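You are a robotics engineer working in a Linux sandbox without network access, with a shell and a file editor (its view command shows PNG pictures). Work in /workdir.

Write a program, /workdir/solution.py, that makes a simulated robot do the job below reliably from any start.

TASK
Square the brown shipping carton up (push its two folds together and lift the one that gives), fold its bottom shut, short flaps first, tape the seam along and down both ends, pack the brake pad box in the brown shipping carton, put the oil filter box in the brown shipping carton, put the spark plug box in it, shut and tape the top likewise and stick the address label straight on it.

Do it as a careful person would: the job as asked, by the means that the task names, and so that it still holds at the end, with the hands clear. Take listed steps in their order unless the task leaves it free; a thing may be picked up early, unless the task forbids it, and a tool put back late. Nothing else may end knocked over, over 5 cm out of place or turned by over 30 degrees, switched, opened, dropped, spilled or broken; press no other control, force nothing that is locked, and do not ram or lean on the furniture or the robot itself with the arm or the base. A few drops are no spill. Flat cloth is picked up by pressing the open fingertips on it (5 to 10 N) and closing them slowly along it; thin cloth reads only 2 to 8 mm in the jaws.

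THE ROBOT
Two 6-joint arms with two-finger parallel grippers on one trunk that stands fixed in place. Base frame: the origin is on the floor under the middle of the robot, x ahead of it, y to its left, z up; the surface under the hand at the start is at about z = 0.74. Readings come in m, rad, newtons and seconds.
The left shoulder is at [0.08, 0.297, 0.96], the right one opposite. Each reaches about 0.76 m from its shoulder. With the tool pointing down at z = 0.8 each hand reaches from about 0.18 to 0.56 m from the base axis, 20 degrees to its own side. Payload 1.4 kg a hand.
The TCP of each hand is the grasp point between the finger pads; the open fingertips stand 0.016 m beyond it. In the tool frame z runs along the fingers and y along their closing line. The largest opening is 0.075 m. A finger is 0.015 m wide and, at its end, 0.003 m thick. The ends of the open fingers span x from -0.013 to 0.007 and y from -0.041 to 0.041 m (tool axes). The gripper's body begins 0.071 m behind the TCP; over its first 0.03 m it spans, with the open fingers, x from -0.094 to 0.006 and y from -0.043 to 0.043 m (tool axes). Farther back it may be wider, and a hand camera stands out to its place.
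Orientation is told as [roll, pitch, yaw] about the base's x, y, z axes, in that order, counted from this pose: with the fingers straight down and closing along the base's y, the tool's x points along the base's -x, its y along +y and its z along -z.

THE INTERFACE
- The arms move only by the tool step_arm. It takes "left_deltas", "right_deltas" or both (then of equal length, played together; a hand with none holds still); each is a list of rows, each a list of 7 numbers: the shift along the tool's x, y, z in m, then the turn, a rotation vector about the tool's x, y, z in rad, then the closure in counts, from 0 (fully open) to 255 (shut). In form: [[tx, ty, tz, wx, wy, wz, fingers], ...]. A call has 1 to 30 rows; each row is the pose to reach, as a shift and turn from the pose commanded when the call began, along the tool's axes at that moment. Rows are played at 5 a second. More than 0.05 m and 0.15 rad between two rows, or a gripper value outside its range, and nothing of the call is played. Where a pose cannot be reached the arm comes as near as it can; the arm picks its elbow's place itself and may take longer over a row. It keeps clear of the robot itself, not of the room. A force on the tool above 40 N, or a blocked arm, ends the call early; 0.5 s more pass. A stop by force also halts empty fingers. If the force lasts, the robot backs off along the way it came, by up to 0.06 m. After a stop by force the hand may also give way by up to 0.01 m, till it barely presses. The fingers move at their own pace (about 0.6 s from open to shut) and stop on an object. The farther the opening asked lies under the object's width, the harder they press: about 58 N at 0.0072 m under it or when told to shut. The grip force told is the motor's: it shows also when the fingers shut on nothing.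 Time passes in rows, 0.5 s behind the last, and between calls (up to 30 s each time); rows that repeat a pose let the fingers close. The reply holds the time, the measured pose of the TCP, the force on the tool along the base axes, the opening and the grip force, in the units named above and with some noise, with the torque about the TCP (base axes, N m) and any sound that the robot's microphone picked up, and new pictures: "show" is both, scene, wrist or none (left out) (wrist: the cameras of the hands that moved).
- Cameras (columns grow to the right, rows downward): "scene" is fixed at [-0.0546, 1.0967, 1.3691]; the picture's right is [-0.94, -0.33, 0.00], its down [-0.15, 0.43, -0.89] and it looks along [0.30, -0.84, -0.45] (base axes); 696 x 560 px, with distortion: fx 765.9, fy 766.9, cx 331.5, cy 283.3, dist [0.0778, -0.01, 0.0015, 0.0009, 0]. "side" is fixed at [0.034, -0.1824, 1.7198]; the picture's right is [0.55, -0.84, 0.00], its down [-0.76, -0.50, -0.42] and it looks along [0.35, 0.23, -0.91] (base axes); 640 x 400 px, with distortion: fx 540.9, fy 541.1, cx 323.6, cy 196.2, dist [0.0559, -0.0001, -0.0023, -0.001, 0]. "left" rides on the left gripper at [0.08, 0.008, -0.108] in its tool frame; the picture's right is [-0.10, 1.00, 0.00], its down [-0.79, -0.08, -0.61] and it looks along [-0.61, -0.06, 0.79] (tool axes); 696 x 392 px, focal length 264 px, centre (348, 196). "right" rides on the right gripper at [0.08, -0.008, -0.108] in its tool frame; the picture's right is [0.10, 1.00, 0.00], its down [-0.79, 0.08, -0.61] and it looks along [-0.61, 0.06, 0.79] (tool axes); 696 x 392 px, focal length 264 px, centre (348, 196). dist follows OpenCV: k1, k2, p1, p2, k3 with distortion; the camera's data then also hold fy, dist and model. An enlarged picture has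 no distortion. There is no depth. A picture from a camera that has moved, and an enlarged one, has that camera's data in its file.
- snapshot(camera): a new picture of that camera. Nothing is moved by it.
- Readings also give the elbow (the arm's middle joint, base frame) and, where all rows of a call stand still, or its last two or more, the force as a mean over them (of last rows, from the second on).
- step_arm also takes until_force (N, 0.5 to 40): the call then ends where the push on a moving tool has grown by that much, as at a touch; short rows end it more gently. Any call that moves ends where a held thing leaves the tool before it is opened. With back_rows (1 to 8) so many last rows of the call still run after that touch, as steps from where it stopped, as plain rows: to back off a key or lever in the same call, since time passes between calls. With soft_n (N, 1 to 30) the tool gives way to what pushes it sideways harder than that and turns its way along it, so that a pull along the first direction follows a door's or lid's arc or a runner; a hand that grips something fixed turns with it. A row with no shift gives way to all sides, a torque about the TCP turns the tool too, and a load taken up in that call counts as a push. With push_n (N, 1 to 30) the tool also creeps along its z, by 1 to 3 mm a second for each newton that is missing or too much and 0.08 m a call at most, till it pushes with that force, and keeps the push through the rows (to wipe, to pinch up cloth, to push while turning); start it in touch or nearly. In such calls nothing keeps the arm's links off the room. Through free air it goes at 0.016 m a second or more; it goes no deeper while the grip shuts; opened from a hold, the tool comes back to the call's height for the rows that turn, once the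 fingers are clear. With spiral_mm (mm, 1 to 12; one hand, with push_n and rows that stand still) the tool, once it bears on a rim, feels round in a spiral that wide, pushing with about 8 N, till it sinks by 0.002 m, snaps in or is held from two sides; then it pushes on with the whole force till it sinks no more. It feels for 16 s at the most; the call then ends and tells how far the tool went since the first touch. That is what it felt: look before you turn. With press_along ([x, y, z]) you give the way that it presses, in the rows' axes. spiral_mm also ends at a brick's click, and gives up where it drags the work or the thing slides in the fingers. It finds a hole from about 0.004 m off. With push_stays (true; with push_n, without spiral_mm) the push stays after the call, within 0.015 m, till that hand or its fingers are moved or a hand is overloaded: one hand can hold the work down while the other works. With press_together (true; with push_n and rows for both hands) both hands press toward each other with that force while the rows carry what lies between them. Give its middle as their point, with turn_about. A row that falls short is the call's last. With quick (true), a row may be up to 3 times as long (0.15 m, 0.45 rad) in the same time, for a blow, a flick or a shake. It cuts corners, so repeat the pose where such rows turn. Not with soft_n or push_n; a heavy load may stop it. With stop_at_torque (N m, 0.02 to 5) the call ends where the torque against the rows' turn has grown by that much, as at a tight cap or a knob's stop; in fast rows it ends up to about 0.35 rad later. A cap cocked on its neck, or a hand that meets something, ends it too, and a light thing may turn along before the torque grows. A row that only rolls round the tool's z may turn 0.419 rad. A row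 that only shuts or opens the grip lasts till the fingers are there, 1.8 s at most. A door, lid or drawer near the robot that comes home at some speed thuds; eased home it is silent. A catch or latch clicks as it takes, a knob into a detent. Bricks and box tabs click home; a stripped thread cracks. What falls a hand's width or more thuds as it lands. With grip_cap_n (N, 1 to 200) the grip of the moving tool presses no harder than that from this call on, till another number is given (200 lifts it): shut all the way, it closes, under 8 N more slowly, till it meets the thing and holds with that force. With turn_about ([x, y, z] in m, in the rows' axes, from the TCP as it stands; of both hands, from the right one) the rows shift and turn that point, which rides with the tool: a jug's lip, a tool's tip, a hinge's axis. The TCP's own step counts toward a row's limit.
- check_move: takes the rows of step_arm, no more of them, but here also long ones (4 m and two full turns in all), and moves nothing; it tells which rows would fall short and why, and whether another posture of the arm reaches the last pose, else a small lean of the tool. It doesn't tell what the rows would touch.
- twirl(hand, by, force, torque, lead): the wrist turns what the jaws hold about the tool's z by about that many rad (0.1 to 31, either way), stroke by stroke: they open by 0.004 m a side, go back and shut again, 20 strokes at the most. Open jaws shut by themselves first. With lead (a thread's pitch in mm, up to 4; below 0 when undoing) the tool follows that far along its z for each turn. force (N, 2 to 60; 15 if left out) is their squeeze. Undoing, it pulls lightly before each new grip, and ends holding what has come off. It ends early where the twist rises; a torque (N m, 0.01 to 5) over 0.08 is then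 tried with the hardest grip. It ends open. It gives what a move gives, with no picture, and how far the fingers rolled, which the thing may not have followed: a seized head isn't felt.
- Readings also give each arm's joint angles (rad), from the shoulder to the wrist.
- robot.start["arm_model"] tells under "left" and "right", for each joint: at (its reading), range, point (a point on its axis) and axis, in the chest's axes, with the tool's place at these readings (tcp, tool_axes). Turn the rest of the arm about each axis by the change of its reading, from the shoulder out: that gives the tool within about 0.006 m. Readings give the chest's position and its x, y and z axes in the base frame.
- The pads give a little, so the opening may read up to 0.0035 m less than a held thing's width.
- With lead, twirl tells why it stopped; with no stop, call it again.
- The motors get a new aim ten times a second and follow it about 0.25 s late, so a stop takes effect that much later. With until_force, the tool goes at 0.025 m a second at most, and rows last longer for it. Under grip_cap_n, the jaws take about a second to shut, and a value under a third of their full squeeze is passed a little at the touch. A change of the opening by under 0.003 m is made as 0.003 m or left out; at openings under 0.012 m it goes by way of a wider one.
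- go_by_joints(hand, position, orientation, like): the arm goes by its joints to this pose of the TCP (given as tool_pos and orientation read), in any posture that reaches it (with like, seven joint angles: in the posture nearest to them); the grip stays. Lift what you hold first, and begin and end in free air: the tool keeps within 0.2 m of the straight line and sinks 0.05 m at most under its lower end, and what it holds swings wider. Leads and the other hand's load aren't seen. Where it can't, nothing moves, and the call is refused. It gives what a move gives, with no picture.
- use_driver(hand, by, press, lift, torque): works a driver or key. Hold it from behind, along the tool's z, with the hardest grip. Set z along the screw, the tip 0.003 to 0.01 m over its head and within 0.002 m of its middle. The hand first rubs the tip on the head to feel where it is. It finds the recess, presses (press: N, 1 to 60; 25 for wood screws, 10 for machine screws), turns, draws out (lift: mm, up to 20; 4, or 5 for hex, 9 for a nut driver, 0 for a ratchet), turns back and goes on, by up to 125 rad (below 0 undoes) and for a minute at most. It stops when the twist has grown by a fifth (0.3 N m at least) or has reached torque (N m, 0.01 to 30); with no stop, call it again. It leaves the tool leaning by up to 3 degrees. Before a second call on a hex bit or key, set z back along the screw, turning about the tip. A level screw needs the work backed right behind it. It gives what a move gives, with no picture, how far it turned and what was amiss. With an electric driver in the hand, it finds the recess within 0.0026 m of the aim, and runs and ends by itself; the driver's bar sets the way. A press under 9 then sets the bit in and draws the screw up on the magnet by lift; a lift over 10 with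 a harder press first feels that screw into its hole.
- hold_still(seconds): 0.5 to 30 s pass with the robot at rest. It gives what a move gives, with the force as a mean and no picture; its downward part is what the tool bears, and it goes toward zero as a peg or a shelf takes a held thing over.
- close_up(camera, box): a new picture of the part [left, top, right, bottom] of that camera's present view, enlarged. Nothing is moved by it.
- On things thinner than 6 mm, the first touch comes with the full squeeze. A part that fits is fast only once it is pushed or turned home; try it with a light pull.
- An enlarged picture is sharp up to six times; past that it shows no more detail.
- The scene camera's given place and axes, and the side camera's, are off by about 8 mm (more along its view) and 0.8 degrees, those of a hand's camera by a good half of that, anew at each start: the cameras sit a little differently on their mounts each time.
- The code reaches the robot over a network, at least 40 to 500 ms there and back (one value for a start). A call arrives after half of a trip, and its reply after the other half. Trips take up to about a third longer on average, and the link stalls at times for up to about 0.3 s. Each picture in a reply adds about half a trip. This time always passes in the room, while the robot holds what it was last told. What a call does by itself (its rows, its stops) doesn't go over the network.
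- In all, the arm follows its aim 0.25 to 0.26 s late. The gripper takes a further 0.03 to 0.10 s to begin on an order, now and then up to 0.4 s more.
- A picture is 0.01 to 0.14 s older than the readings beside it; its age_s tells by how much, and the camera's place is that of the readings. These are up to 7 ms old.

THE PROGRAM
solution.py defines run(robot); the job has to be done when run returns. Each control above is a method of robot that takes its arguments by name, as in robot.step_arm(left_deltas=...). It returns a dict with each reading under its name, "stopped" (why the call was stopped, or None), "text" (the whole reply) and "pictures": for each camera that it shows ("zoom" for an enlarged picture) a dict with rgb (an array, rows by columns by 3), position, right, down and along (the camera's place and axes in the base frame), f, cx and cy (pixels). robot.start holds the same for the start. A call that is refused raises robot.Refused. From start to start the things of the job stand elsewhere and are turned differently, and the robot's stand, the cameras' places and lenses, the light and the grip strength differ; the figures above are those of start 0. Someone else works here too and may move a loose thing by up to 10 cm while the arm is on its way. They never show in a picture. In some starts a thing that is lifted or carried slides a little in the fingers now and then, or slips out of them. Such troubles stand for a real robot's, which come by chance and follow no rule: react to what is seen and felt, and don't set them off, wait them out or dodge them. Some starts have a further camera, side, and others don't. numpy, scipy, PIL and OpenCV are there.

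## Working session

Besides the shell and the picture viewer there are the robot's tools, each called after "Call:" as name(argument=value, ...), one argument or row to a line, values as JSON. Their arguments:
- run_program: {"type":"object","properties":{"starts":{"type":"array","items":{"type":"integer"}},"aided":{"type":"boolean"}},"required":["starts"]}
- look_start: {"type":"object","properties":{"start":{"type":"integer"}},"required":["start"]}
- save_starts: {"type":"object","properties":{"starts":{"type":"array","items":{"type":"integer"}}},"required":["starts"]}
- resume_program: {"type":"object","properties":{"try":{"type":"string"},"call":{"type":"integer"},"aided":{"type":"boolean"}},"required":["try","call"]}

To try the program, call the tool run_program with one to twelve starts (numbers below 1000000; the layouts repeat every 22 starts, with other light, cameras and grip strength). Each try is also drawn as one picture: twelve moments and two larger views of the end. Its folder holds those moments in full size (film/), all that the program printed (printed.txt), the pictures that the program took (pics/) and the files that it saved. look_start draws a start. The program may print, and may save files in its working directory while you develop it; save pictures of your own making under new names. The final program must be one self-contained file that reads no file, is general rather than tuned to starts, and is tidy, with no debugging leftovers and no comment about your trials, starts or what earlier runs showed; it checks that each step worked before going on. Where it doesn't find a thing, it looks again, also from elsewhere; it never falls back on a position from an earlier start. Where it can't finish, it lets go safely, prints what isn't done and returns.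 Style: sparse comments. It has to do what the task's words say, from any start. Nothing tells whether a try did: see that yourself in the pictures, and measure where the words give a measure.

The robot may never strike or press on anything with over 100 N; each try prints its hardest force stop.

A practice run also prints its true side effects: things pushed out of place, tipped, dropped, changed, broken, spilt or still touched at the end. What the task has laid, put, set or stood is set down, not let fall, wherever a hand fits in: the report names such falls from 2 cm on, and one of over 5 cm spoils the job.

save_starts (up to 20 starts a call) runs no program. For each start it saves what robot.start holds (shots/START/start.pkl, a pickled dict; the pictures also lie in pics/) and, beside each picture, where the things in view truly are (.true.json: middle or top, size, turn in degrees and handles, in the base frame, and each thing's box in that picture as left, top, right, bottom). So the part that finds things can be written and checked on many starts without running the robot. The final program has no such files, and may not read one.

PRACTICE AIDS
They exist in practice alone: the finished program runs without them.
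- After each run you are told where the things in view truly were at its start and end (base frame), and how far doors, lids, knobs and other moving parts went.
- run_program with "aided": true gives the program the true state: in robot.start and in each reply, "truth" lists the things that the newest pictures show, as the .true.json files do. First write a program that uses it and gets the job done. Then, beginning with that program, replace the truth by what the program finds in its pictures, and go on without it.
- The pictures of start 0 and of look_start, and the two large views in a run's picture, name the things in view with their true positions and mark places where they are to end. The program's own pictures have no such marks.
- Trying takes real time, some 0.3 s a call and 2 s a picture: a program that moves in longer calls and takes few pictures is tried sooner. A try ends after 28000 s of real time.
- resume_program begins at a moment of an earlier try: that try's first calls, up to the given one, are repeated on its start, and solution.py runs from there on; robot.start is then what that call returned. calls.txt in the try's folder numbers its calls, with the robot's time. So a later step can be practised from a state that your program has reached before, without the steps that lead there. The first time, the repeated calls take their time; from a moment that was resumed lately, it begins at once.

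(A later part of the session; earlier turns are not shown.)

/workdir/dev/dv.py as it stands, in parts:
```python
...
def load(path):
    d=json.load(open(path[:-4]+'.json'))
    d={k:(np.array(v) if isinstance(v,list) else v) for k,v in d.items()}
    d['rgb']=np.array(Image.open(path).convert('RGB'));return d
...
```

```bash
cd /workdir; wc -l src/* dev/*.py; cat src/a_geom.py src/b_arm.py
```

```text
  105 src/a_geom.py
  170 src/b_arm.py
  201 src/c_motion.py
   64 src/d_things.py
   96 dev/core0.py
  179 dev/core1.py
   31 dev/dv.py
   25 dev/e1.py
   34 dev/e10.py
   45 dev/e2.py
   28 dev/e3.py
   16 dev/e4.py
   16 dev/e5.py
   29 dev/e6.py
   45 dev/e7.py
   30 dev/e8.py
   24 dev/e9.py
   18 dev/f1.py
   11 dev/f2.py
   24 dev/f3.py
   29 dev/g1.py
   11 dev/g2.py
   18 dev/g3.py
   14 dev/g4.py
   19 dev/g5.py
   20 dev/g6.py
   81 dev/hooks.py
   24 dev/k0.py
   19 dev/k1.py
  154 dev/kin.py
    7 dev/lg.py
   17 dev/mont.py
   37 dev/shape.py
 1641 total
import itertools
import math

import cv2
import numpy as np
from scipy import ndimage
from scipy.optimize import least_squares
from scipy.sparse.csgraph import dijkstra
from scipy.spatial.transform import Rotation

UP = np.array([0.0, 0.0, 1.0])
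DOWN_POSE = np.diag([-1.0, 1.0, -1.0])
SIDES = ("left", "right")
rad = math.radians
deg = math.degrees


def vec(*a):
    return np.array(a, float)


def unit(v):
    v = np.asarray(v, float)
    return v / (np.linalg.norm(v) + 1e-12)


def rot(v):
    return Rotation.from_rotvec(np.asarray(v, float)).as_matrix()


def rotvec(R):
    return Rotation.from_matrix(R).as_rotvec()


def rx(a):
    c, s = math.cos(a), math.sin(a)
    return np.array([[1, 0, 0], [0, c, -s], [0, s, c]])


def ry(a):
    c, s = math.cos(a), math.sin(a)
    return np.array([[c, 0, s], [0, 1, 0], [-s, 0, c]])


def rz(a):
    c, s = math.cos(a), math.sin(a)
    return np.array([[c, -s, 0], [s, c, 0], [0, 0, 1]])


def wrap(a, period=2 * math.pi):
    return (a + period / 2) % period - period / 2


def pose(p=(0, 0, 0), R=None):
    T = np.eye(4)
    T[:3, 3] = p
    if R is not None:
        T[:3, :3] = R
    return T


def inv(T):
    return pose(-T[:3, :3].T @ T[:3, 3], T[:3, :3].T)


def apply(T, p):
    return np.asarray(p, float) @ T[:3, :3].T + T[:3, 3]


def shifted(T, d):
    return pose(T[:3, 3] + d, T[:3, :3])


def turned(T, point, turn):
    R = rot(turn)
    return pose(point + R @ (T[:3, 3] - point), R @ T[:3, :3])


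def blend(A, B, t):
    return pose(A[:3, 3] + t * (B[:3, 3] - A[:3, 3]), rot(t * rotvec(B[:3, :3] @ A[:3, :3].T)) @ A[:3, :3])


def gap(A, B):
    return np.linalg.norm(A[:3, 3] - B[:3, 3]), np.linalg.norm(rotvec(B[:3, :3] @ A[:3, :3].T))


def axes(z, x=None, y=None):
    z = unit(z)
    if y is None:
        y = np.cross(z, x)
    y = unit(y - z * np.dot(y, z))
    return np.column_stack([np.cross(y, z), y, z])


def down(yaw=0.0, pitch=0.0):
    """Fingers down, turned by yaw; a positive pitch lifts them away from the camera's side."""
    return rz(yaw) @ ry(-pitch) @ DOWN_POSE


def heading(angle):
    return vec(math.cos(angle), math.sin(angle), 0)


def azimuth(v):
    return math.atan2(v[1], v[0])


# ---------------------------------------------------------------- kinematics

BASE = {"left": vec(0.06, 0.3, 0.96), "right": vec(0.06, -0.3, 0.96)}
SIGN = {"left": 1.0, "right": -1.0}
OTHER = {"left": "right", "right": "left"}
UPPER, FORE, FORE_BEND = 0.264, math.hypot(0.245, 0.06), math.atan2(0.06, 0.245)
WRIST, HAND, OFFSET = 0.074, 0.1663, 0.044
LOW = vec(-2.583, -1.536, 0.035, -1.536, 0.035, -2.059)
HIGH = vec(3.019, 2.059, 3.054, 1.536, 3.107, 2.059)
TIP = vec(-0.002, 0, 0.016)


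def links(side, q):
    """Shoulder, elbow, wrist and hand joints, the hand joint's axis and the tool's pose, for rows of joint angles."""
    q = np.atleast_2d(q)
    s = SIGN[side]
    yaw, fore = -s * q[:, 0], q[:, 1] + q[:, 2] - FORE_BEND
    pitch = q[:, 1] + q[:, 2] + q[:, 3] - math.pi

    def leaning(a):
        return np.stack([np.sin(a) * np.cos(yaw), np.sin(a) * np.sin(yaw), np.cos(a)], -1)

    shoulder = BASE[side] + 0.02 * leaning(0 * yaw + math.pi / 2)
    elbow = shoulder + UPPER * leaning(q[:, 1])
    wrist = elbow + FORE * leaning(fore)
    cross = wrist - WRIST * leaning(pitch)
    R = Rotation.from_euler("ZYX", np.stack([yaw, pitch, s * (q[:, 4] - math.pi / 2)], -1))
    R = (R * Rotation.from_euler("z", s * q[:, 5:6])).as_matrix()
    T = np.tile(np.eye(4), (len(q), 1, 1))
    T[:, :3, :3] = R @ DOWN_POSE
    T[:, :3, 3] = cross + R @ vec(-OFFSET, 0, -HAND)
    return shoulder, elbow, wrist, cross, leaning(pitch + math.pi / 2), T


def tool(side, q):
    return links(side, q)[-1][0]


def solve(side, T):
    """Joint angles for a tool pose, and how far (rad) they stay inside the arm's limits."""
    s = SIGN[side]
    R = T[:3, :3]
    c = T[:3, 3] - OFFSET * R[:, 0] - HAND * R[:, 2] - BASE[side]
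    yaw = math.atan2(c[1], c[0])
    M = rz(-yaw) @ R @ DOWN_POSE
    pitch = math.atan2(M[0, 2], M[2, 2])
    roll = -math.asin(max(-1.0, min(1.0, M[1, 2])))
    spin = math.atan2(M[1, 0], M[1, 1])
    r = math.hypot(c[0], c[1]) - 0.02 + WRIST * math.sin(pitch)
    h = c[2] + WRIST * math.cos(pitch)
    d = math.hypot(r, h)
    cosine = (d * d - UPPER ** 2 - FORE ** 2) / (2 * UPPER * FORE)
    bend = math.acos(max(-1.0, min(1.0, cosine)))
    lean = math.atan2(r, h) - math.atan2(FORE * math.sin(bend), UPPER + FORE * math.cos(bend))
    elbow = bend + FORE_BEND
    q = vec(-s * yaw, lean, elbow, wrap(pitch - lean - elbow + math.pi), math.pi / 2 + s * roll, s * spin)
    return q, min((q - LOW).min(), (HIGH - q).min(), (UPPER + FORE - d) * 12)


def jacobian(side, q):
    """How the TCP shifts and turns with each joint."""
    T = links(side, q + 1e-5 * np.eye(7, 6, -1))[-1]
    D = T[1:, :3, :3] @ T[0, :3, :3].T
    return np.vstack([(T[1:, :3, 3] - T[0, :3, 3]).T, D[:, 2, 1], D[:, 0, 2], D[:, 1, 0]]) / 1e-5


def tip_at(point, R, at=TIP):
    return pose(point - R @ at, R)


# ---------------------------------------------------------------- shapes and free paths

TABLE = 0.74
FINGER = np.array([(-0.006, 0.003, 0.013, 0.003), (0.003, 0.003, 0.013, 0.003),
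                   (-0.008, 0.004, 0.003, 0.004), (0.002, 0.004, 0.003, 0.004),
                   (-0.009, 0.006, -0.01, 0.006), (0, 0.006, -0.01, 0.006),
                   (-0.012, 0.009, -0.024, 0.009), (-0.003, 0.009, -0.024, 0.009),
                   (-0.018, 0.013, -0.04, 0.013), (-0.007, 0.013, -0.04, 0.013),
                   (-0.035, 0.016, -0.056, 0.016), (-0.01, 0.016, -0.056, 0.016)]
                  + [(x, y, -0.068, 0.011) for x in (-0.083, -0.06, -0.035, -0.005) for y in (0.011, 0.028)])
PALM = np.array([(x, y, -0.084, 0.014) for x in np.linspace(-0.08, -0.008, 4) for y in np.linspace(-0.032, 0.032, 4)]
                + [(-OFFSET, 0, z, 0.032) for z in (-0.115, -0.145, -0.175)]
                + [(-0.083, 0, -0.11, 0.015), (0.087, 0, -0.117, 0.025)]
                + [(x, 0, -0.126, 0.009) for x in (0.005, 0.025, 0.045, 0.065)])
FIXED = {"table": (pose((0.8, 0, TABLE - 0.5)), vec(0.7, 1.2, 0.5)),
         "platform": (pose((-0.05, 0, 0.845)), vec(0.215, 0.44, 0.035)),
         "post": (pose((-0.02, 0, 1.3)), vec(0.05, 0.05, 0.45)),
         "left base": (pose((0.06, 0.3, 0.93)), vec(0.055, 0.05, 0.07)),
         "right base": (pose((0.06, -0.3, 0.93)), vec(0.055, 0.05, 0.07))}


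def hand_balls(width):
    finger = FINGER + (0, width / 2, 0, 0)
    return np.vstack([finger, finger * (1, -1, 1, 1), PALM])


def arm_balls(side, q, carried, whole=False):
    """Centres and radii of balls that cover the arm and the balls that ride with the tool."""
    shoulder, elbow, wrist, cross, axis, T = links(side, q)
    P = [cross + 0.06 * axis, (cross + wrist) / 2 + 0.035 * axis, wrist]
    P += [elbow + t * (wrist - elbow) for t in (0, 0.2, 0.4, 0.6, 0.8)]
    radii = [0.038, 0.035, 0.038, 0.048, 0.043, 0.038, 0.035, 0.035]
    if whole:
        P += [shoulder + t * (elbow - shoulder) for t in (0.2, 0.4, 0.6, 0.8)]
        radii += [0.04] * 4
    hand = carried[:, :3] @ T[:, :3, :3].transpose(0, 2, 1) + T[:, None, :3, 3]
    return np.concatenate([hand, np.stack(P, 1)], 1), np.r_[carried[:, 3], radii]


def box_distance(points, box):
    T, half = box
    out = np.abs((points - T[:3, 3]) @ T[:3, :3]) - half
    return np.linalg.norm(np.maximum(out, 0), axis=-1) + np.minimum(out.max(-1), 0)


def ball_distance(points, radii, others, other_radii):
    d = np.linalg.norm(points[..., :, None, :] - others[..., None, :, :], axis=-1)
    return (d - radii[:, None] - other_radii).min((-1, -2))


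def duration(q0, q1):
    return float(np.linalg.norm((q1 - q0) * (2.0, 1.8, 1.8, 1.4, 1.4, 1.3)))


def between(q0, q1):
    return q0 + np.linspace(0, 1, 2 + int(duration(q0, q1) / 0.09))[:, None] * (q1 - q0)


def free_path(side, q0, q1, room, margin=0.03):
    """Joint waypoints round the obstacles; room gives the distance to each of them for rows of joint angles."""
    ends = room(np.array([q0, q1]))
    need = np.minimum(margin, ends - 0.003)
    rng = np.random.default_rng(0)
    nodes, known = [q0, q1], {}

    def passable(i, j):
        if (i, j) not in known:
            Q = between(nodes[i], nodes[j])
            away = np.minimum(*(end + 0.03 * np.abs(Q - q).sum(1)[:, None] for end, q in zip(need, (q0, q1))))
            known[i, j] = known[j, i] = bool((room(Q) > np.minimum(margin, away)).all())
        return known[i, j]

    for _ in range(8):
        cost = np.array([[duration(a, b) + 0.3 for b in nodes] for a in nodes])
        for (i, j), free in known.items():
            cost[i, j] *= free
        for _ in range(80):
            before = dijkstra(cost, indices=1, return_predecessors=True)[1]
            if before[0] < 0:
                break
            path = [0]
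            while path[-1] != 1:
                path.append(before[path[-1]])
            blocked = next((e for e in zip(path, path[1:]) if not passable(*e)), None)
            if blocked is None:
                return [nodes[i] for i in path]
            cost[blocked] = cost[blocked[::-1]] = 0
        fresh = []
        for t in rng.choice([0, 0, 0.3, 0.5, 0.7, 1, 1], 60):
            T = tool(side, q0 + t * (q1 - q0))
            size = rng.uniform(0.15, 1)
            shift = rng.normal(0, 0.06, 3) + rng.uniform(0, 0.2) * UP - rng.uniform(0, 0.12) * T[:3, 2]
            q, slack = solve(side, pose(T[:3, 3] + size * shift, rot(size * rng.normal(0, 0.2, 3)) @ T[:3, :3]))
            if slack > 0.08:
                fresh.append(q)
        if fresh:
            nodes += [q for q, d in zip(fresh, room(np.array(fresh))) if d.min() > margin][:25]
    return None
```

```bash
cd /workdir; cat src/c_motion.py src/d_things.py; cat dev/hooks.py; cat dev/b.sh
```

```text
# ---------------------------------------------------------------- moving the soft arms

GAIN = vec(80, 80, 80, 10, 10, 10)
BAND = np.radians([0.2, 1.15, 0.9, 0.7, 0.6, 0.55])
OPEN, SHUT = 0.075, 0.0


class Failed(Exception):
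    pass


class Arm:
    """One arm's readings and aim; commands lead the aim by the joints' friction and by their give under load."""

    def __init__(self, side):
        self.side = side
        self.lead, self.trim = np.zeros(6), np.zeros(6)
        self.push, self.push_at = np.zeros(3), TIP
        self.weight, self.weight_at = 0.0, TIP
        self.carried = np.zeros((0, 4))
        self.opening = OPEN

    def read(self, reply):
        side = self.side
        R = Rotation.from_euler("xyz", reply[side + "_orientation"]).as_matrix() @ DOWN_POSE
        self.pose = pose(reply[side + "_tool_pos"], R)
        self.q = np.delete(reply[side + "_joint angles"], 2)
        self.force = vec(*reply[side + "_wrist_force"])
        self.width = reply[side + "_grip_width"]

    def rest_at(self, T):
        self.command, self.aim, self.aim_q = T, T, solve(self.side, T)[0]
        self.lead, self.trim, self.push = np.zeros(6), np.zeros(6), np.zeros(3)

    def command_for(self, T, push):
        q = solve(self.side, T)[0]
        self.lead = np.clip(self.lead + (q - self.aim_q) / 0.004, -1, 1)
        self.aim, self.aim_q = T, q
        R, lift = T[:3, :3], self.weight * UP
        wrench = np.r_[push + lift, np.cross(R @ self.push_at, push) + np.cross(R @ self.weight_at, lift)]
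        q = q + self.lead * BAND + self.trim + jacobian(self.side, q).T @ wrench / GAIN
        return tool(self.side, np.clip(q, np.maximum(LOW, (-9, -9, 0.35, -9, -9, -9)) + 0.02, HIGH - 0.02))

    def balls(self, width=None):
        return np.vstack([hand_balls(max(self.width, self.opening) if width is None else width), self.carried])

    @property
    def tip(self):
        return apply(self.pose, TIP)


class Body:
    def __init__(self, robot):
        self.robot = robot
        self.arm = {side: Arm(side) for side in SIDES}
        self.left, self.right = self.arm["left"], self.arm["right"]
        self.boxes = dict(FIXED)
        for arm in self.arm.values():
            arm.read(robot.start)
            arm.rest_at(arm.pose)

    def call(self, name, **args):
        reply = getattr(self.robot, name)(**args)
        if "left_tool_pos" in reply:
            for arm in self.arm.values():
                arm.read(reply)
        return reply

    def home(self, side):
        """Makes the arm's commanded pose known by sending it, by its joints, to where it is."""
        arm = self.arm[side]
        T = arm.pose
        angles = Rotation.from_matrix(T[:3, :3] @ DOWN_POSE).as_euler("xyz")
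        self.call("go_by_joints", hand=side, position=T[:3, 3].tolist(), orientation=angles.tolist(),
                  like=np.insert(arm.q, 2, 0).tolist())
        arm.rest_at(T)

    def room(self, side, ignore=(), width=None, other=None, alone=False):
        """A function that gives the arm's distance to each obstacle for rows of joint angles."""
        boxes = [box for name, box in self.boxes.items() if not name.startswith(tuple(ignore))]
        mate = self.arm[OTHER[side]]
        others, other_radii = arm_balls(mate.side, mate.aim_q if other is None else other, mate.balls(), whole=True)
        carried = self.arm[side].balls(width)

        def distances(Q):
            points, radii = arm_balls(side, Q, carried)
            out = [(box_distance(points, box) - radii).min(1) for box in boxes]
            return np.stack(out if alone else out + [ball_distance(points, radii, others, other_radii)], 1)
        return distances

    def merit(self, side, poses, ignore=(), width=None, alone=True):
        """How well poses suit the arm: 1 with ample room and reach, below 0 where they are impossible."""
        solved = [solve(side, T) for T in poses]
        slack = min(s for _, s in solved) / 0.35
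        if slack < 0:
            return slack - 1
        return min(1.0, slack, self.room(side, ignore, width, alone=alone)(np.array([q for q, _ in solved])).min() / 0.025)

    def best(self, side, options, poses_of, **room):
        """The earliest of the options whose poses suit the arm about best."""
        merits = [self.merit(side, poses_of(option), **room) - 0.002 * k for k, option in enumerate(options)]
        k = int(np.argmax(merits))
        return options[k], merits[k]

    def play(self, rows, hold, pushes=None, **args):
        """Plays aims row by row; returns False if the robot stopped early."""
        commands = {}
        for side, aims in rows.items():
            arm = self.arm[side]
            start, arm.push = arm.push, (pushes or {}).get(side, arm.push)
            commands[side] = [arm.command] + [arm.command_for(T, start + (arm.push - start) * (k + 1) / len(aims))
                                              for k, T in enumerate(aims)]
        fine = {side: [] for side in rows}
        for k in range(len(next(iter(rows.values())))):
            gaps = np.array([gap(c[k], c[k + 1]) for c in commands.values()])
            n = max(1, math.ceil((gaps / (0.049, 0.147)).max()))
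            for side, c in commands.items():
                fine[side] += [blend(c[k], c[k + 1], (i + 1) / n) for i in range(n)]
        fine = {side: c + c[-1:] * hold for side, c in fine.items()}
        for first in range(0, len(next(iter(fine.values()))), 30):
            for side, c in fine.items():
                arm = self.arm[side]
                steps = [inv(arm.command) @ T for T in c[first:first + 30]]
                closure = round(255 * (1 - arm.opening / OPEN))
                args[side + "_deltas"] = [[*D[:3, 3].tolist(), *rotvec(D[:3, :3]).tolist(), closure] for D in steps]
                arm.command = c[first:first + 30][-1]
            if self.call("step_arm", **args)["stopped"]:
                for side in rows:
                    self.arm[side].rest_at(self.arm[side].pose)
                return False
        return True

    def move(self, left=None, right=None, speed=0.12, spin=0.6, hold=0, grip=None, push=None, rows=1, **args):
        """Straight moves through poses, for one hand or for both in step."""
        paths = {side: p if isinstance(p, list) else [p] for side, p in zip(SIDES, (left, right)) if p is not None}
        for side in [*(grip or {}), *(push or {})]:
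            paths.setdefault(side, [self.arm[side].aim])
            self.arm[side].opening = (grip or {}).get(side, self.arm[side].opening)
        aims = {side: [self.arm[side].aim] for side in paths}
        for k in range(max(len(p) for p in paths.values())):
            legs = {side: (aims[side][-1], p[min(k, len(p) - 1)]) for side, p in paths.items()}
            n = max(rows, math.ceil(5 * (np.array([gap(*leg) for leg in legs.values()]) / (speed, spin)).max() - 1e-6))
            for side, leg in legs.items():
                aims[side] += [blend(*leg, (i + 1) / n) for i in range(n)]
        return self.play({side: a[1:] for side, a in aims.items()}, hold, push, **args)

    def settle(self, *sides, tolerance=0.003):
        for _ in range(3):
            off = [self.arm[side] for side in sides
                   if (np.array(gap(self.arm[side].aim, self.arm[side].pose)) > (tolerance, 8 * tolerance)).any()]
            if not off:
                return
            for arm in off:
                error = arm.aim_q - arm.q
                arm.lead = np.clip(arm.lead + error / 0.004, -1, 1)
                arm.trim = np.clip(arm.trim + 0.7 * error, -0.06, 0.06)
            self.move(**{arm.side: arm.aim for arm in off}, hold=1)

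    def go(self, left=None, right=None, grip=None, ignore=(), pace=1.0, settle=True):
        """Takes one hand or both through free air to their poses."""
        goals = {side: solve(side, T)[0] for side, T in zip(SIDES, (left, right)) if T is not None}
        for side, opening in (grip or {}).items():
            self.arm[side].opening = opening
        for _ in range(3):
            if all(self.follow(part, pace) for part in self.plan(goals, ignore)):
                if settle:
                    self.settle(*goals)
                return
        raise Failed("an arm is blocked")

    def plan(self, goals, ignore):
        for order in itertools.permutations(goals):
            paths, other = {}, None
            for side in order:
                paths[side] = free_path(side, self.arm[side].aim_q, goals[side], self.room(side, ignore, other=other))
                other = goals[side]
            if all(paths.values()):
                if len(paths) == 2:
                    balls = [arm_balls(s, self.sample(paths[s], 30), self.arm[s].balls(), whole=True) for s in SIDES]
                    apart = ball_distance(*balls[0], *balls[1])
                    if apart.min() > min(0.04, apart[0], apart[-1]) - 0.003:
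                        return [paths]
                return [{side: paths[side]} for side in order]
        raise Failed("no free path for the arms")

    @staticmethod
    def sample(path, count):
        time = np.cumsum([0] + [duration(a, b) + 1e-6 for a, b in zip(path, path[1:])])
        at = np.linspace(0, time[-1], count + 1)
        return np.stack([np.interp(at, time, column) for column in np.array(path).T], 1)

    def follow(self, paths, pace):
        steps = [sum(np.array(gap(A, B)) for A, B in itertools.pairwise(links(side, self.sample(path, 10))[-1]))
                 for side, path in paths.items()]
        count = math.ceil((np.array(steps) / (0.044, 0.13)).max() / pace + 0.01)
        for side in paths:
            self.arm[side].trim = np.zeros(6)
        return self.play({side: list(links(side, self.sample(path, count))[-1][1:]) for side, path in paths.items()},
                         1, {side: np.zeros(3) for side in paths})


# ---------------------------------------------------------------- the things

BOARD = 0.0037
LENGTH, WIDTH, FLAP = 0.21, 0.15, 0.0765
HINGE = {"front": 0.0506, "back": 0.0506, "left": 0.0467, "right": 0.0467}
END = {"top": 1.0, "bottom": -1.0}
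GOODS = {"brake pad box": vec(0.1, 0.052, 0.028), "oil filter box": vec(0.05, 0.05, 0.042),
         "spark plug box": vec(0.088, 0.025, 0.025)}
FEEDER = vec(0.118, 0.12, 0.075)
LABEL = vec(0.114, 0.076, 0.0)

# The gun's frame: origin under the handle's middle, x toward the roller, z up while it lies on its plate.
ROLLER, ROLLER_RADIUS = vec(0.229, -0.037, 0.029), 0.012
ROLL, ROLL_RADIUS = vec(0.125, 0.024, 0.029), 0.054
GUN_WEIGHT = 4.0
GUN_BALLS = np.array([(x, 0, 0.029, 0.018) for x in np.linspace(-0.05, 0.05, 5)]
                     + [(*(ROLL + 0.038 * heading(a))[:2], z, 0.017) for a in np.arange(8) * math.pi / 4 for z in (0.016, 0.042)]
                     + [(x, y, z, 0.013) for x, y in ((0.229, -0.037), (0.208, -0.02), (0.185, -0.02)) for z in (0.013, 0.029, 0.045)]
                     + [(0.058, y, 0.006, 0.012) for y in (0.0, 0.02, 0.04)])


class Carton:
    """Frame: origin in the middle of the walls, x toward the top, y toward the left wall, z toward the back wall."""

    def __init__(self, T, angle, flaps=None):
        self.T, self.angle = T, angle
        self.flaps = dict(flaps or {(wall, end): 0.0 for wall in HINGE for end in END})

    def corners(self):
        across, rise = vec(0, LENGTH / 2, 0), WIDTH / 2 * vec(0, -math.cos(self.angle), math.sin(self.angle))
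        return [across - rise, -across - rise, rise - across, rise + across]

    def panels(self):
        """Boxes of the walls and flaps; their x runs toward the top or the flap's edge, their z points outward."""
        out, corners = {}, self.corners()
        for k, wall in enumerate(("front", "right", "back", "left")):
            a, b = corners[k], corners[(k + 1) % 4]
            normal = np.cross(vec(1, 0, 0), unit(b - a))
            middle, half = (a + b + BOARD * normal) / 2, np.linalg.norm(b - a) / 2
            out[wall] = (self.T @ pose(middle, axes(normal, x=vec(1, 0, 0))), vec(HINGE[wall], half, BOARD / 2))
            for end, sign in END.items():
                fold, straight = self.flaps[wall, end], vec(sign, 0, 0)
                along = straight * math.cos(fold) - normal * math.sin(fold)
                R = axes(normal * math.cos(fold) + straight * math.sin(fold), x=along)
                T = pose(middle + HINGE[wall] * straight + FLAP / 2 * along, R)
                out[f"{wall} {end}"] = (self.T @ T, vec(FLAP / 2, half - 0.003, BOARD / 2))
        return out


def gun_boxes(G):
    return {"gun handle": (G @ pose((0, 0, 0.025)), vec(0.065, 0.012, 0.023)),
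            "gun roll": (G @ pose(ROLL), vec(0.052, 0.052, 0.03)),
            "gun roller": (G @ pose((0.21, -0.02, 0.029)), vec(0.032, 0.03, 0.03))}


def feeder_boxes(F):
    return {"feeder": (F @ pose((0, 0, FEEDER[2] / 2)), FEEDER / 2),
            "feeder label": (F @ pose((-0.03, 0, FEEDER[2])), vec(0.057, 0.04, 0.002))}


def leaflet_boxes(F):
    return {"leaflet": (F @ pose(R=ry(rad(27))) @ pose((0.03, 0, 0.15)), vec(0.03, 0.21, 0.15))}


import base64, pickle, re, time
np.set_printoptions(precision=4, suppress=True, linewidth=200)
LOG = []
TRUTH = {}
SEEN = {}
COUNT = [0]
_call = Body.call
def note_truth(r):
    if r.get('truth') is not None:
        SEEN.clear(); SEEN.update({t['name'].replace('brown shipping carton ', ''): t for t in r['truth']}); TRUTH.update(SEEN)
def call(self, name, **kw):
    t = time.time()
    r = _call(self, name, **kw)
    COUNT[0] += 1; note_truth(r)
    LOG.append(dict(n=COUNT[0], name=name, kw=kw, r={k: v for k, v in r.items() if k != 'pictures'}, real=time.time() - t,
                    pics={k: {a: b for a, b in p.items() if a != 'rgb'} for k, p in (r.get('pictures') or {}).items()}, aim={s: a.aim.copy() for s, a in self.arm.items()}))
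    if r.get('stopped'): print('  STOP', COUNT[0], r['stopped'][:90])
    for x in r['text'].split('\n'):
        if not re.match(r'(clock|taken|hardest|stops so|left_|right_|chest|stopped|\w+ joints allow|[\d.]+ times|$)', x): print('  msg', COUNT[0], x[:170])
    return r
Body.call = call
def mark(job, tag):
    robot, job.body.robot = job.body.robot, None
    pickle.dump(dict(n=COUNT[0], job=plain(job), truth=TRUTH), open(f'state_{tag}.pkl', 'wb')); job.body.robot = robot
    print('MARK', tag, COUNT[0], 't', LOG[-1]['r']['clock'] if LOG else 0)
def plain(o):
    if type(o).__module__ == Body.__module__ and not isinstance(o, type): return {'@': type(o).__name__, 'v': {k: plain(v) for k, v in vars(o).items() if k not in ('left', 'right') and not (k == 'body' and type(o).__name__ != 'Job')}}
    if isinstance(o, dict): return {k: plain(v) for k, v in o.items()}
    if isinstance(o, list): return [plain(v) for v in o]
    return o
def unplain(d):
    if isinstance(d, dict) and '@' in d:
        o = object.__new__(globals()[d['@']]); vars(o).update({k: unplain(v) for k, v in d['v'].items()}); return o
    if isinstance(d, dict): return {k: unplain(v) for k, v in d.items()}
    if isinstance(d, list): return [unplain(v) for v in d]
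    return d
def begin(robot):
    job = Job(robot)
    if 'STATE' in globals():
        import zlib
        d = pickle.loads(zlib.decompress(base64.b64decode(STATE))); COUNT[0] = d['n']; TRUTH.update(d['truth'])
        old = unplain(d['job'])
        for s in SIDES: vars(job.body.arm[s]).update(vars(old.body.arm[s]))
        job.body.boxes = old.body.boxes
        for k, v in vars(old).items():
            if k == 'eyes': vars(job.eyes).update(vars(v))
            elif k != 'body': setattr(job, k, v)
    note_truth(robot.start)
    return job
def save(): pickle.dump(LOG, open('log.pkl', 'wb'))
def true_carton(T=None, guess=None):
    T = SEEN if T is None else T
    angle = next((rad(T[k]['now']) if k != 'back wall' else math.pi - rad(T[k]['now']) for k in ('left wall', 'right wall', 'back wall') if k in T), guess.angle if guess else rad(2))
    c = Carton(np.eye(4), angle, guess.flaps if guess else None)
    for w, e in c.flaps:
        if f'{w} {e} flap' in T: c.flaps[w, e] = rad(T[f'{w} {e} flap']['now'])
    A, B = [], []
    for k, (P, _) in c.panels().items():
        n = 'brown shipping carton' if k == 'front' else k + (' flap' if ' ' in k else ' wall')
        if n in T and (k != 'front' or T[n]['size'][2] < 0.01): A.append(P[:3, 3]); B.append(T[n]['centre'])
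    if len(A) < 3: return guess
    A, B = np.array(A), np.array(B)
    R = Rotation.align_vectors(B - B.mean(0), A - A.mean(0))[0].as_matrix()
    c.T = pose(B.mean(0) - R @ A.mean(0), R); c.res = np.abs(apply(c.T, A) - B).max()
    return c
def brief(job, tag=''):
    c = true_carton(guess=job.carton); b = job.body
    fl = ' '.join(f'{w[0]}{e[0]}={deg(a):.0f}' for (w, e), a in c.flaps.items() if abs(a) > 0.04)
    k = int(np.argmax(np.abs(c.T[2, :3])))
    print(f"#{COUNT[0]} {tag}: th={deg(c.angle):.0f} {fl} c={c.T[:3,3].round(3)} yaw={deg(azimuth(c.T[:3,1]))-90:.0f} turn={deg(math.atan2(-c.T[2,0],c.T[2,2])):.0f} tilt={deg(math.asin(c.T[2,1])):.0f} FL={b.left.force.round().astype(int)} FR={b.right.force.round().astype(int)}")
def err(arm): return f"e={np.round(1000*(arm.pose[:3,3]-arm.aim[:3,3]),1)} dq={np.round(np.degrees(arm.q-arm.aim_q),1)} F={arm.force} w={arm.width}"
def zoom(job, cam, pt, size):
    b = job.body
    p = b.robot.start['pictures'].get(cam) if cam in ('scene', 'side') else None
    if p is None: p = b.call('snapshot', camera=cam)['pictures'][cam]
    d = pt - p['position']; z = d @ p['along']; u = p['cx'] + p['f'] * (d @ p['right']) / z; v = p['cy'] + p['f'] * (d @ p['down']) / z
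    w = size * p['f'] / z; h = w * p['rgb'].shape[0] / p['rgb'].shape[1]
    try: b.call('close_up', camera=cam, box=[int(max(0, u - w)), int(max(0, v - h)), int(min(p['rgb'].shape[1], u + w)), int(min(p['rgb'].shape[0], v + h))])
    except b.robot.Refused as e: print(e)
#!/bin/sh
# usage: dev/b.sh experiment.py [state.pkl]
cd /workdir
cat src/[a-y]_*.py dev/hooks.py > solution.py
if [ -n "$2" ]; then python3 -c "import sys,zlib,base64;print('STATE=%r'%base64.b64encode(zlib.compress(open('$2','rb').read())).decode())" >> solution.py; fi
cat $1 >> solution.py
python3 -c "import solution"
```

```bash
cd /workdir; cat dev/dv.py dev/mont.py dev/lg.py; cat dev/e10.py; cat dev/e9.py; ls runs runs/015_start2 shots/13 shots/13/pics; python3 -c "
import json
for t in json.load(open('shots/13/pics/000_scene.true.json')) : print(t)" | cut -c1-400
```

```text
import json,os,pickle,sys,glob
sys.path.insert(0,'/workdir/dev')
from kin import *
from PIL import Image
from mont import mont
np.set_printoptions(precision=4,suppress=True,linewidth=200)
def start(s): return pickle.load(open(f'/workdir/shots/{s}/start.pkl','rb'))
def truth(s):
    T={}
    for p in glob.glob(f'/workdir/shots/{s}/pics/*.true.json'):
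        for t in json.load(open(p))['things']: T[t['name'].replace('brown shipping carton ','')]=t
    return T
def load(path):
    d=json.load(open(path[:-4]+'.json'))
    d={k:(np.array(v) if isinstance(v,list) else v) for k,v in d.items()}
    d['rgb']=np.array(Image.open(path).convert('RGB'));return d
def proj(p,X):
    d=np.asarray(X,float)-p['position'];z=d@p['along'];x=d@p['right']/z;y=d@p['down']/z
    if 'dist' in p:
        k1,k2,p1,p2,k3=p['dist'];r=x*x+y*y;f=1+k1*r+k2*r*r+k3*r**3
        x,y=x*f+2*p1*x*y+p2*(r+2*x*x),y*f+p1*(r+2*y*y)+2*p2*x*y
    return np.stack([p['cx']+p['f']*x,p['cy']+p.get('fy',p['f'])*y],-1),z
def ortho(p,z=0.74,x=(0.1,1.0),y=(-0.85,0.75),res=0.002):
    X,Y=np.meshgrid(np.arange(x[1],x[0],-res),np.arange(y[1],y[0],-res),indexing='ij')
    uv,d=proj(p,np.stack([X,Y,np.full_like(X,z)],-1));uv[d<0.02]=-5
    return cv2.remap(p['rgb'],uv[...,0].astype('f4'),uv[...,1].astype('f4'),cv2.INTER_LINEAR)
def flat_frame(T):
    if 'brown shipping carton' in T:
        t=T['brown shipping carton'];return pose((*t['centre'][:2],0.74),rz(rad(t['yaw']+90)))
    t=T['back wall'];c=vec(*t['centre']);d=c-t['pivot'];R=rz(math.atan2(d[1],d[0])-math.pi/2)
    return pose((*(c-R@vec(0,-0.149,0))[:2],0.74),R)
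import sys
from PIL import Image, ImageDraw
def mont(files,out,cols=3,w=660,labels=None):
    ims=[Image.open(f).convert('RGB') if isinstance(f,str) else Image.fromarray(f) for f in files]
    ims=[i.resize((w,int(i.height*w/i.width)),Image.LANCZOS) for i in ims]
    h=max(i.height for i in ims)
    rows=(len(ims)+cols-1)//cols
    M=Image.new('RGB',(cols*w,rows*h))
    d=ImageDraw.Draw(M)
    for k,i in enumerate(ims):
        M.paste(i,((k%cols)*w,(k//cols)*h))
        l=labels[k] if labels else (files[k][-40:] if isinstance(files[k],str) else str(k))
        d.rectangle([(k%cols)*w,(k//cols)*h,(k%cols)*w+6*len(l)+4,(k//cols)*h+12],fill=(0,0,0))
        d.text(((k%cols)*w+2,(k//cols)*h),l,fill=(255,255,0))
    M.save(out)
if __name__=='__main__':
    mont(sys.argv[4:],sys.argv[1],int(sys.argv[2]),int(sys.argv[3]))
from dv import *
L=pickle.load(open(sys.argv[1]+'/log.pkl','rb'))
a=int(sys.argv[2]) if len(sys.argv)>2 else 0; z=int(sys.argv[3]) if len(sys.argv)>3 else 9999
for l in L:
    if not a<=l['n']<=z or l['name'] in('snapshot','close_up'): continue
    r=l['r']
    print(l['n'],l['name'],r['clock'],*[f"{s[0]}:{r[s+'_tool_pos']} {np.round(np.degrees(r[s+'_orientation'])).astype(int)} F{r[s+'_wrist_force']} w{r[s+'_grip_width']}" for s in SIDES if s+'_deltas' in l['kw'] or l['kw'].get('hand')==s],(r['stopped'] or '')[:150], *[x[:170] for x in r['text'].split('\n') if 'reach' in x or 'sound' in x or 'hear' in x])
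TIP=vec(-0.002,0,0.016)
def run(robot):
  b=Bot(robot)
  try:
    b.jump('left',pose((0.3,0.3,0.95),down(0,0)))
    b.jump('right',pose((0.3,-0.3,0.95),down(0,0)))
    b.call('snapshot',camera='scene')
    b.move(grip={'left':255,'right':255},hold=3)
    for lroll,roll,h in ((35,5,0.002),(35,35,0.005),(25,14,0.002),(35,35,0.002)):
        C=b.carton();y=C[:3,1]
        RL=rx(rad(-lroll))@down(0,rad(25)); RR=rx(rad(roll))@down(0,rad(35))
        L=lambda y,z:C@tip((-0.02,y,z),RL,TIP)
        R=lambda y,z:C@tip((-0.02,y,z),RR,TIP)
        where=lambda:[np.round(apply(inv(C)@b.arm[s].pose,TIP),4) for s in SIDES]
        b.move(left=L(0.122,0.03),right=R(-0.275,0.03));b.settle('left','right')
        b.move(left=L(0.122,-0.008),right=R(-0.275,-0.008),speed=0.025,hold=2)
        w=where();zl,zr=w[0][2],w[1][2];print('variant',lroll,roll,h,'table',w)
        b.move(right=R(-0.275,zr+h+0.003),speed=0.03);b.settle('right',tol=0.0015)
        b.move(right=R(-0.265,zr+h),speed=0.02);b.settle('right',tol=0.0015)
        yr=w[0][1]-0.36-0.008
        b.move(right=R(yr+0.004,zr+h),speed=0.02)
        print(where())
        for P,lift in ((6,0),(12,0),(12,0.015),(20,0.015),(28,0.015)):
            b.move(right=R(yr,zr+h+lift),push={'left':(-P*0.8*y-2*UP,TIP),'right':(P*y,TIP)},speed=0.02,hold=4)
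            b.brief(f'P{P} lift{lift}')
            if b.seen['left wall']['now']>8: break
        print(where())
        if b.seen['left wall']['now']>55: break
        b.move(right=R(yr,zr+0.008),push={'left':None,'right':None},speed=0.05,hold=2)
        b.move(left=L(0.135,0.02),right=R(-0.27,0.01),speed=0.05)
        b.brief('released')
        if b.seen['left wall']['now']>3:
            b.move(right=[R(-0.27,0.08),R(-0.12,0.08),R(-0.12,0.005)],speed=0.1,hold=3);b.move(right=[R(-0.12,0.05),R(-0.275,0.05)]);b.brief('flattened')
  finally: b.save()
def run(robot):
  b=Bot(robot)
  try:
    X=b.restore();H,s,P=X['H'],X['s'],X['P']
    at=apply(inv(H),ROLLER)
    b.move(left=tip((0.36,0.14,0.80),down(rad(-90),rad(25))),speed=0.05,grip={'left':0})
    E=eye(vec(0.36,0.26,0.90),(0.36,-0.03,0.765),25);print(solve('left',E))
    b.move(left=E)
    def look(tag):
        print(tag,b.err('right'),'roller',apply(b.right.pose@inv(H),ROLLER),b.last['right_wrist_torque'])
        b.zoom('left',apply(b.right.pose@inv(H),ROLLER)+vec(0.01,0,0.01),0.10)
    P=vec(0.385,-0.02,0.765)
    for a,phi in ((220,60),(222,80),(178,-28)):
        s=az(a);phi=rad(phi)
        b.move(right=shifted(b.right.aim,vec(0,0,0.04)))
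        swing(b,'right',gunpose(P+vec(0,0,0.05),s,phi)@H)
        b.move(right=gunpose(P+vec(0,0,0.015),s,phi)@H,speed=0.05,hold=2);b.settle('right')
        b.move(right=gunpose(P,s,phi)@H,speed=0.02,hold=2)
        b.move(push={'right':(vec(0,0,-7),at)},hold=6);look(f'press {a}')
        b.move(right=gunpose(P+s*0.05,s,phi)@H,speed=0.025,hold=3)
        b.move(push={'right':None},hold=3)
        b.move(right=gunpose(P+s*0.06+vec(0,0,0.02),s,phi)@H,speed=0.03,hold=3);look('lift')
    b.state('end',also=['red tape gun'])
  finally: b.save()
runs:
003_start1
004_start0
005_start21
006_start21
007_start21
008_start21
009_start5
010_start0
011_start0
012_start0
013_start0
014_start21
015_start2

runs/015_start2:
calls.txt
film
film.png
log.pkl
pics
printed.txt
solution.py

shots/13:
pics
start.pkl

shots/13/pics:
000_left.json
000_left.png
000_left.true.json
000_right.json
000_right.png
000_right.true.json
000_scene.json
000_scene.png
000_scene.true.json
000_side.json
000_side.png
000_side.true.json
time_s
things
```

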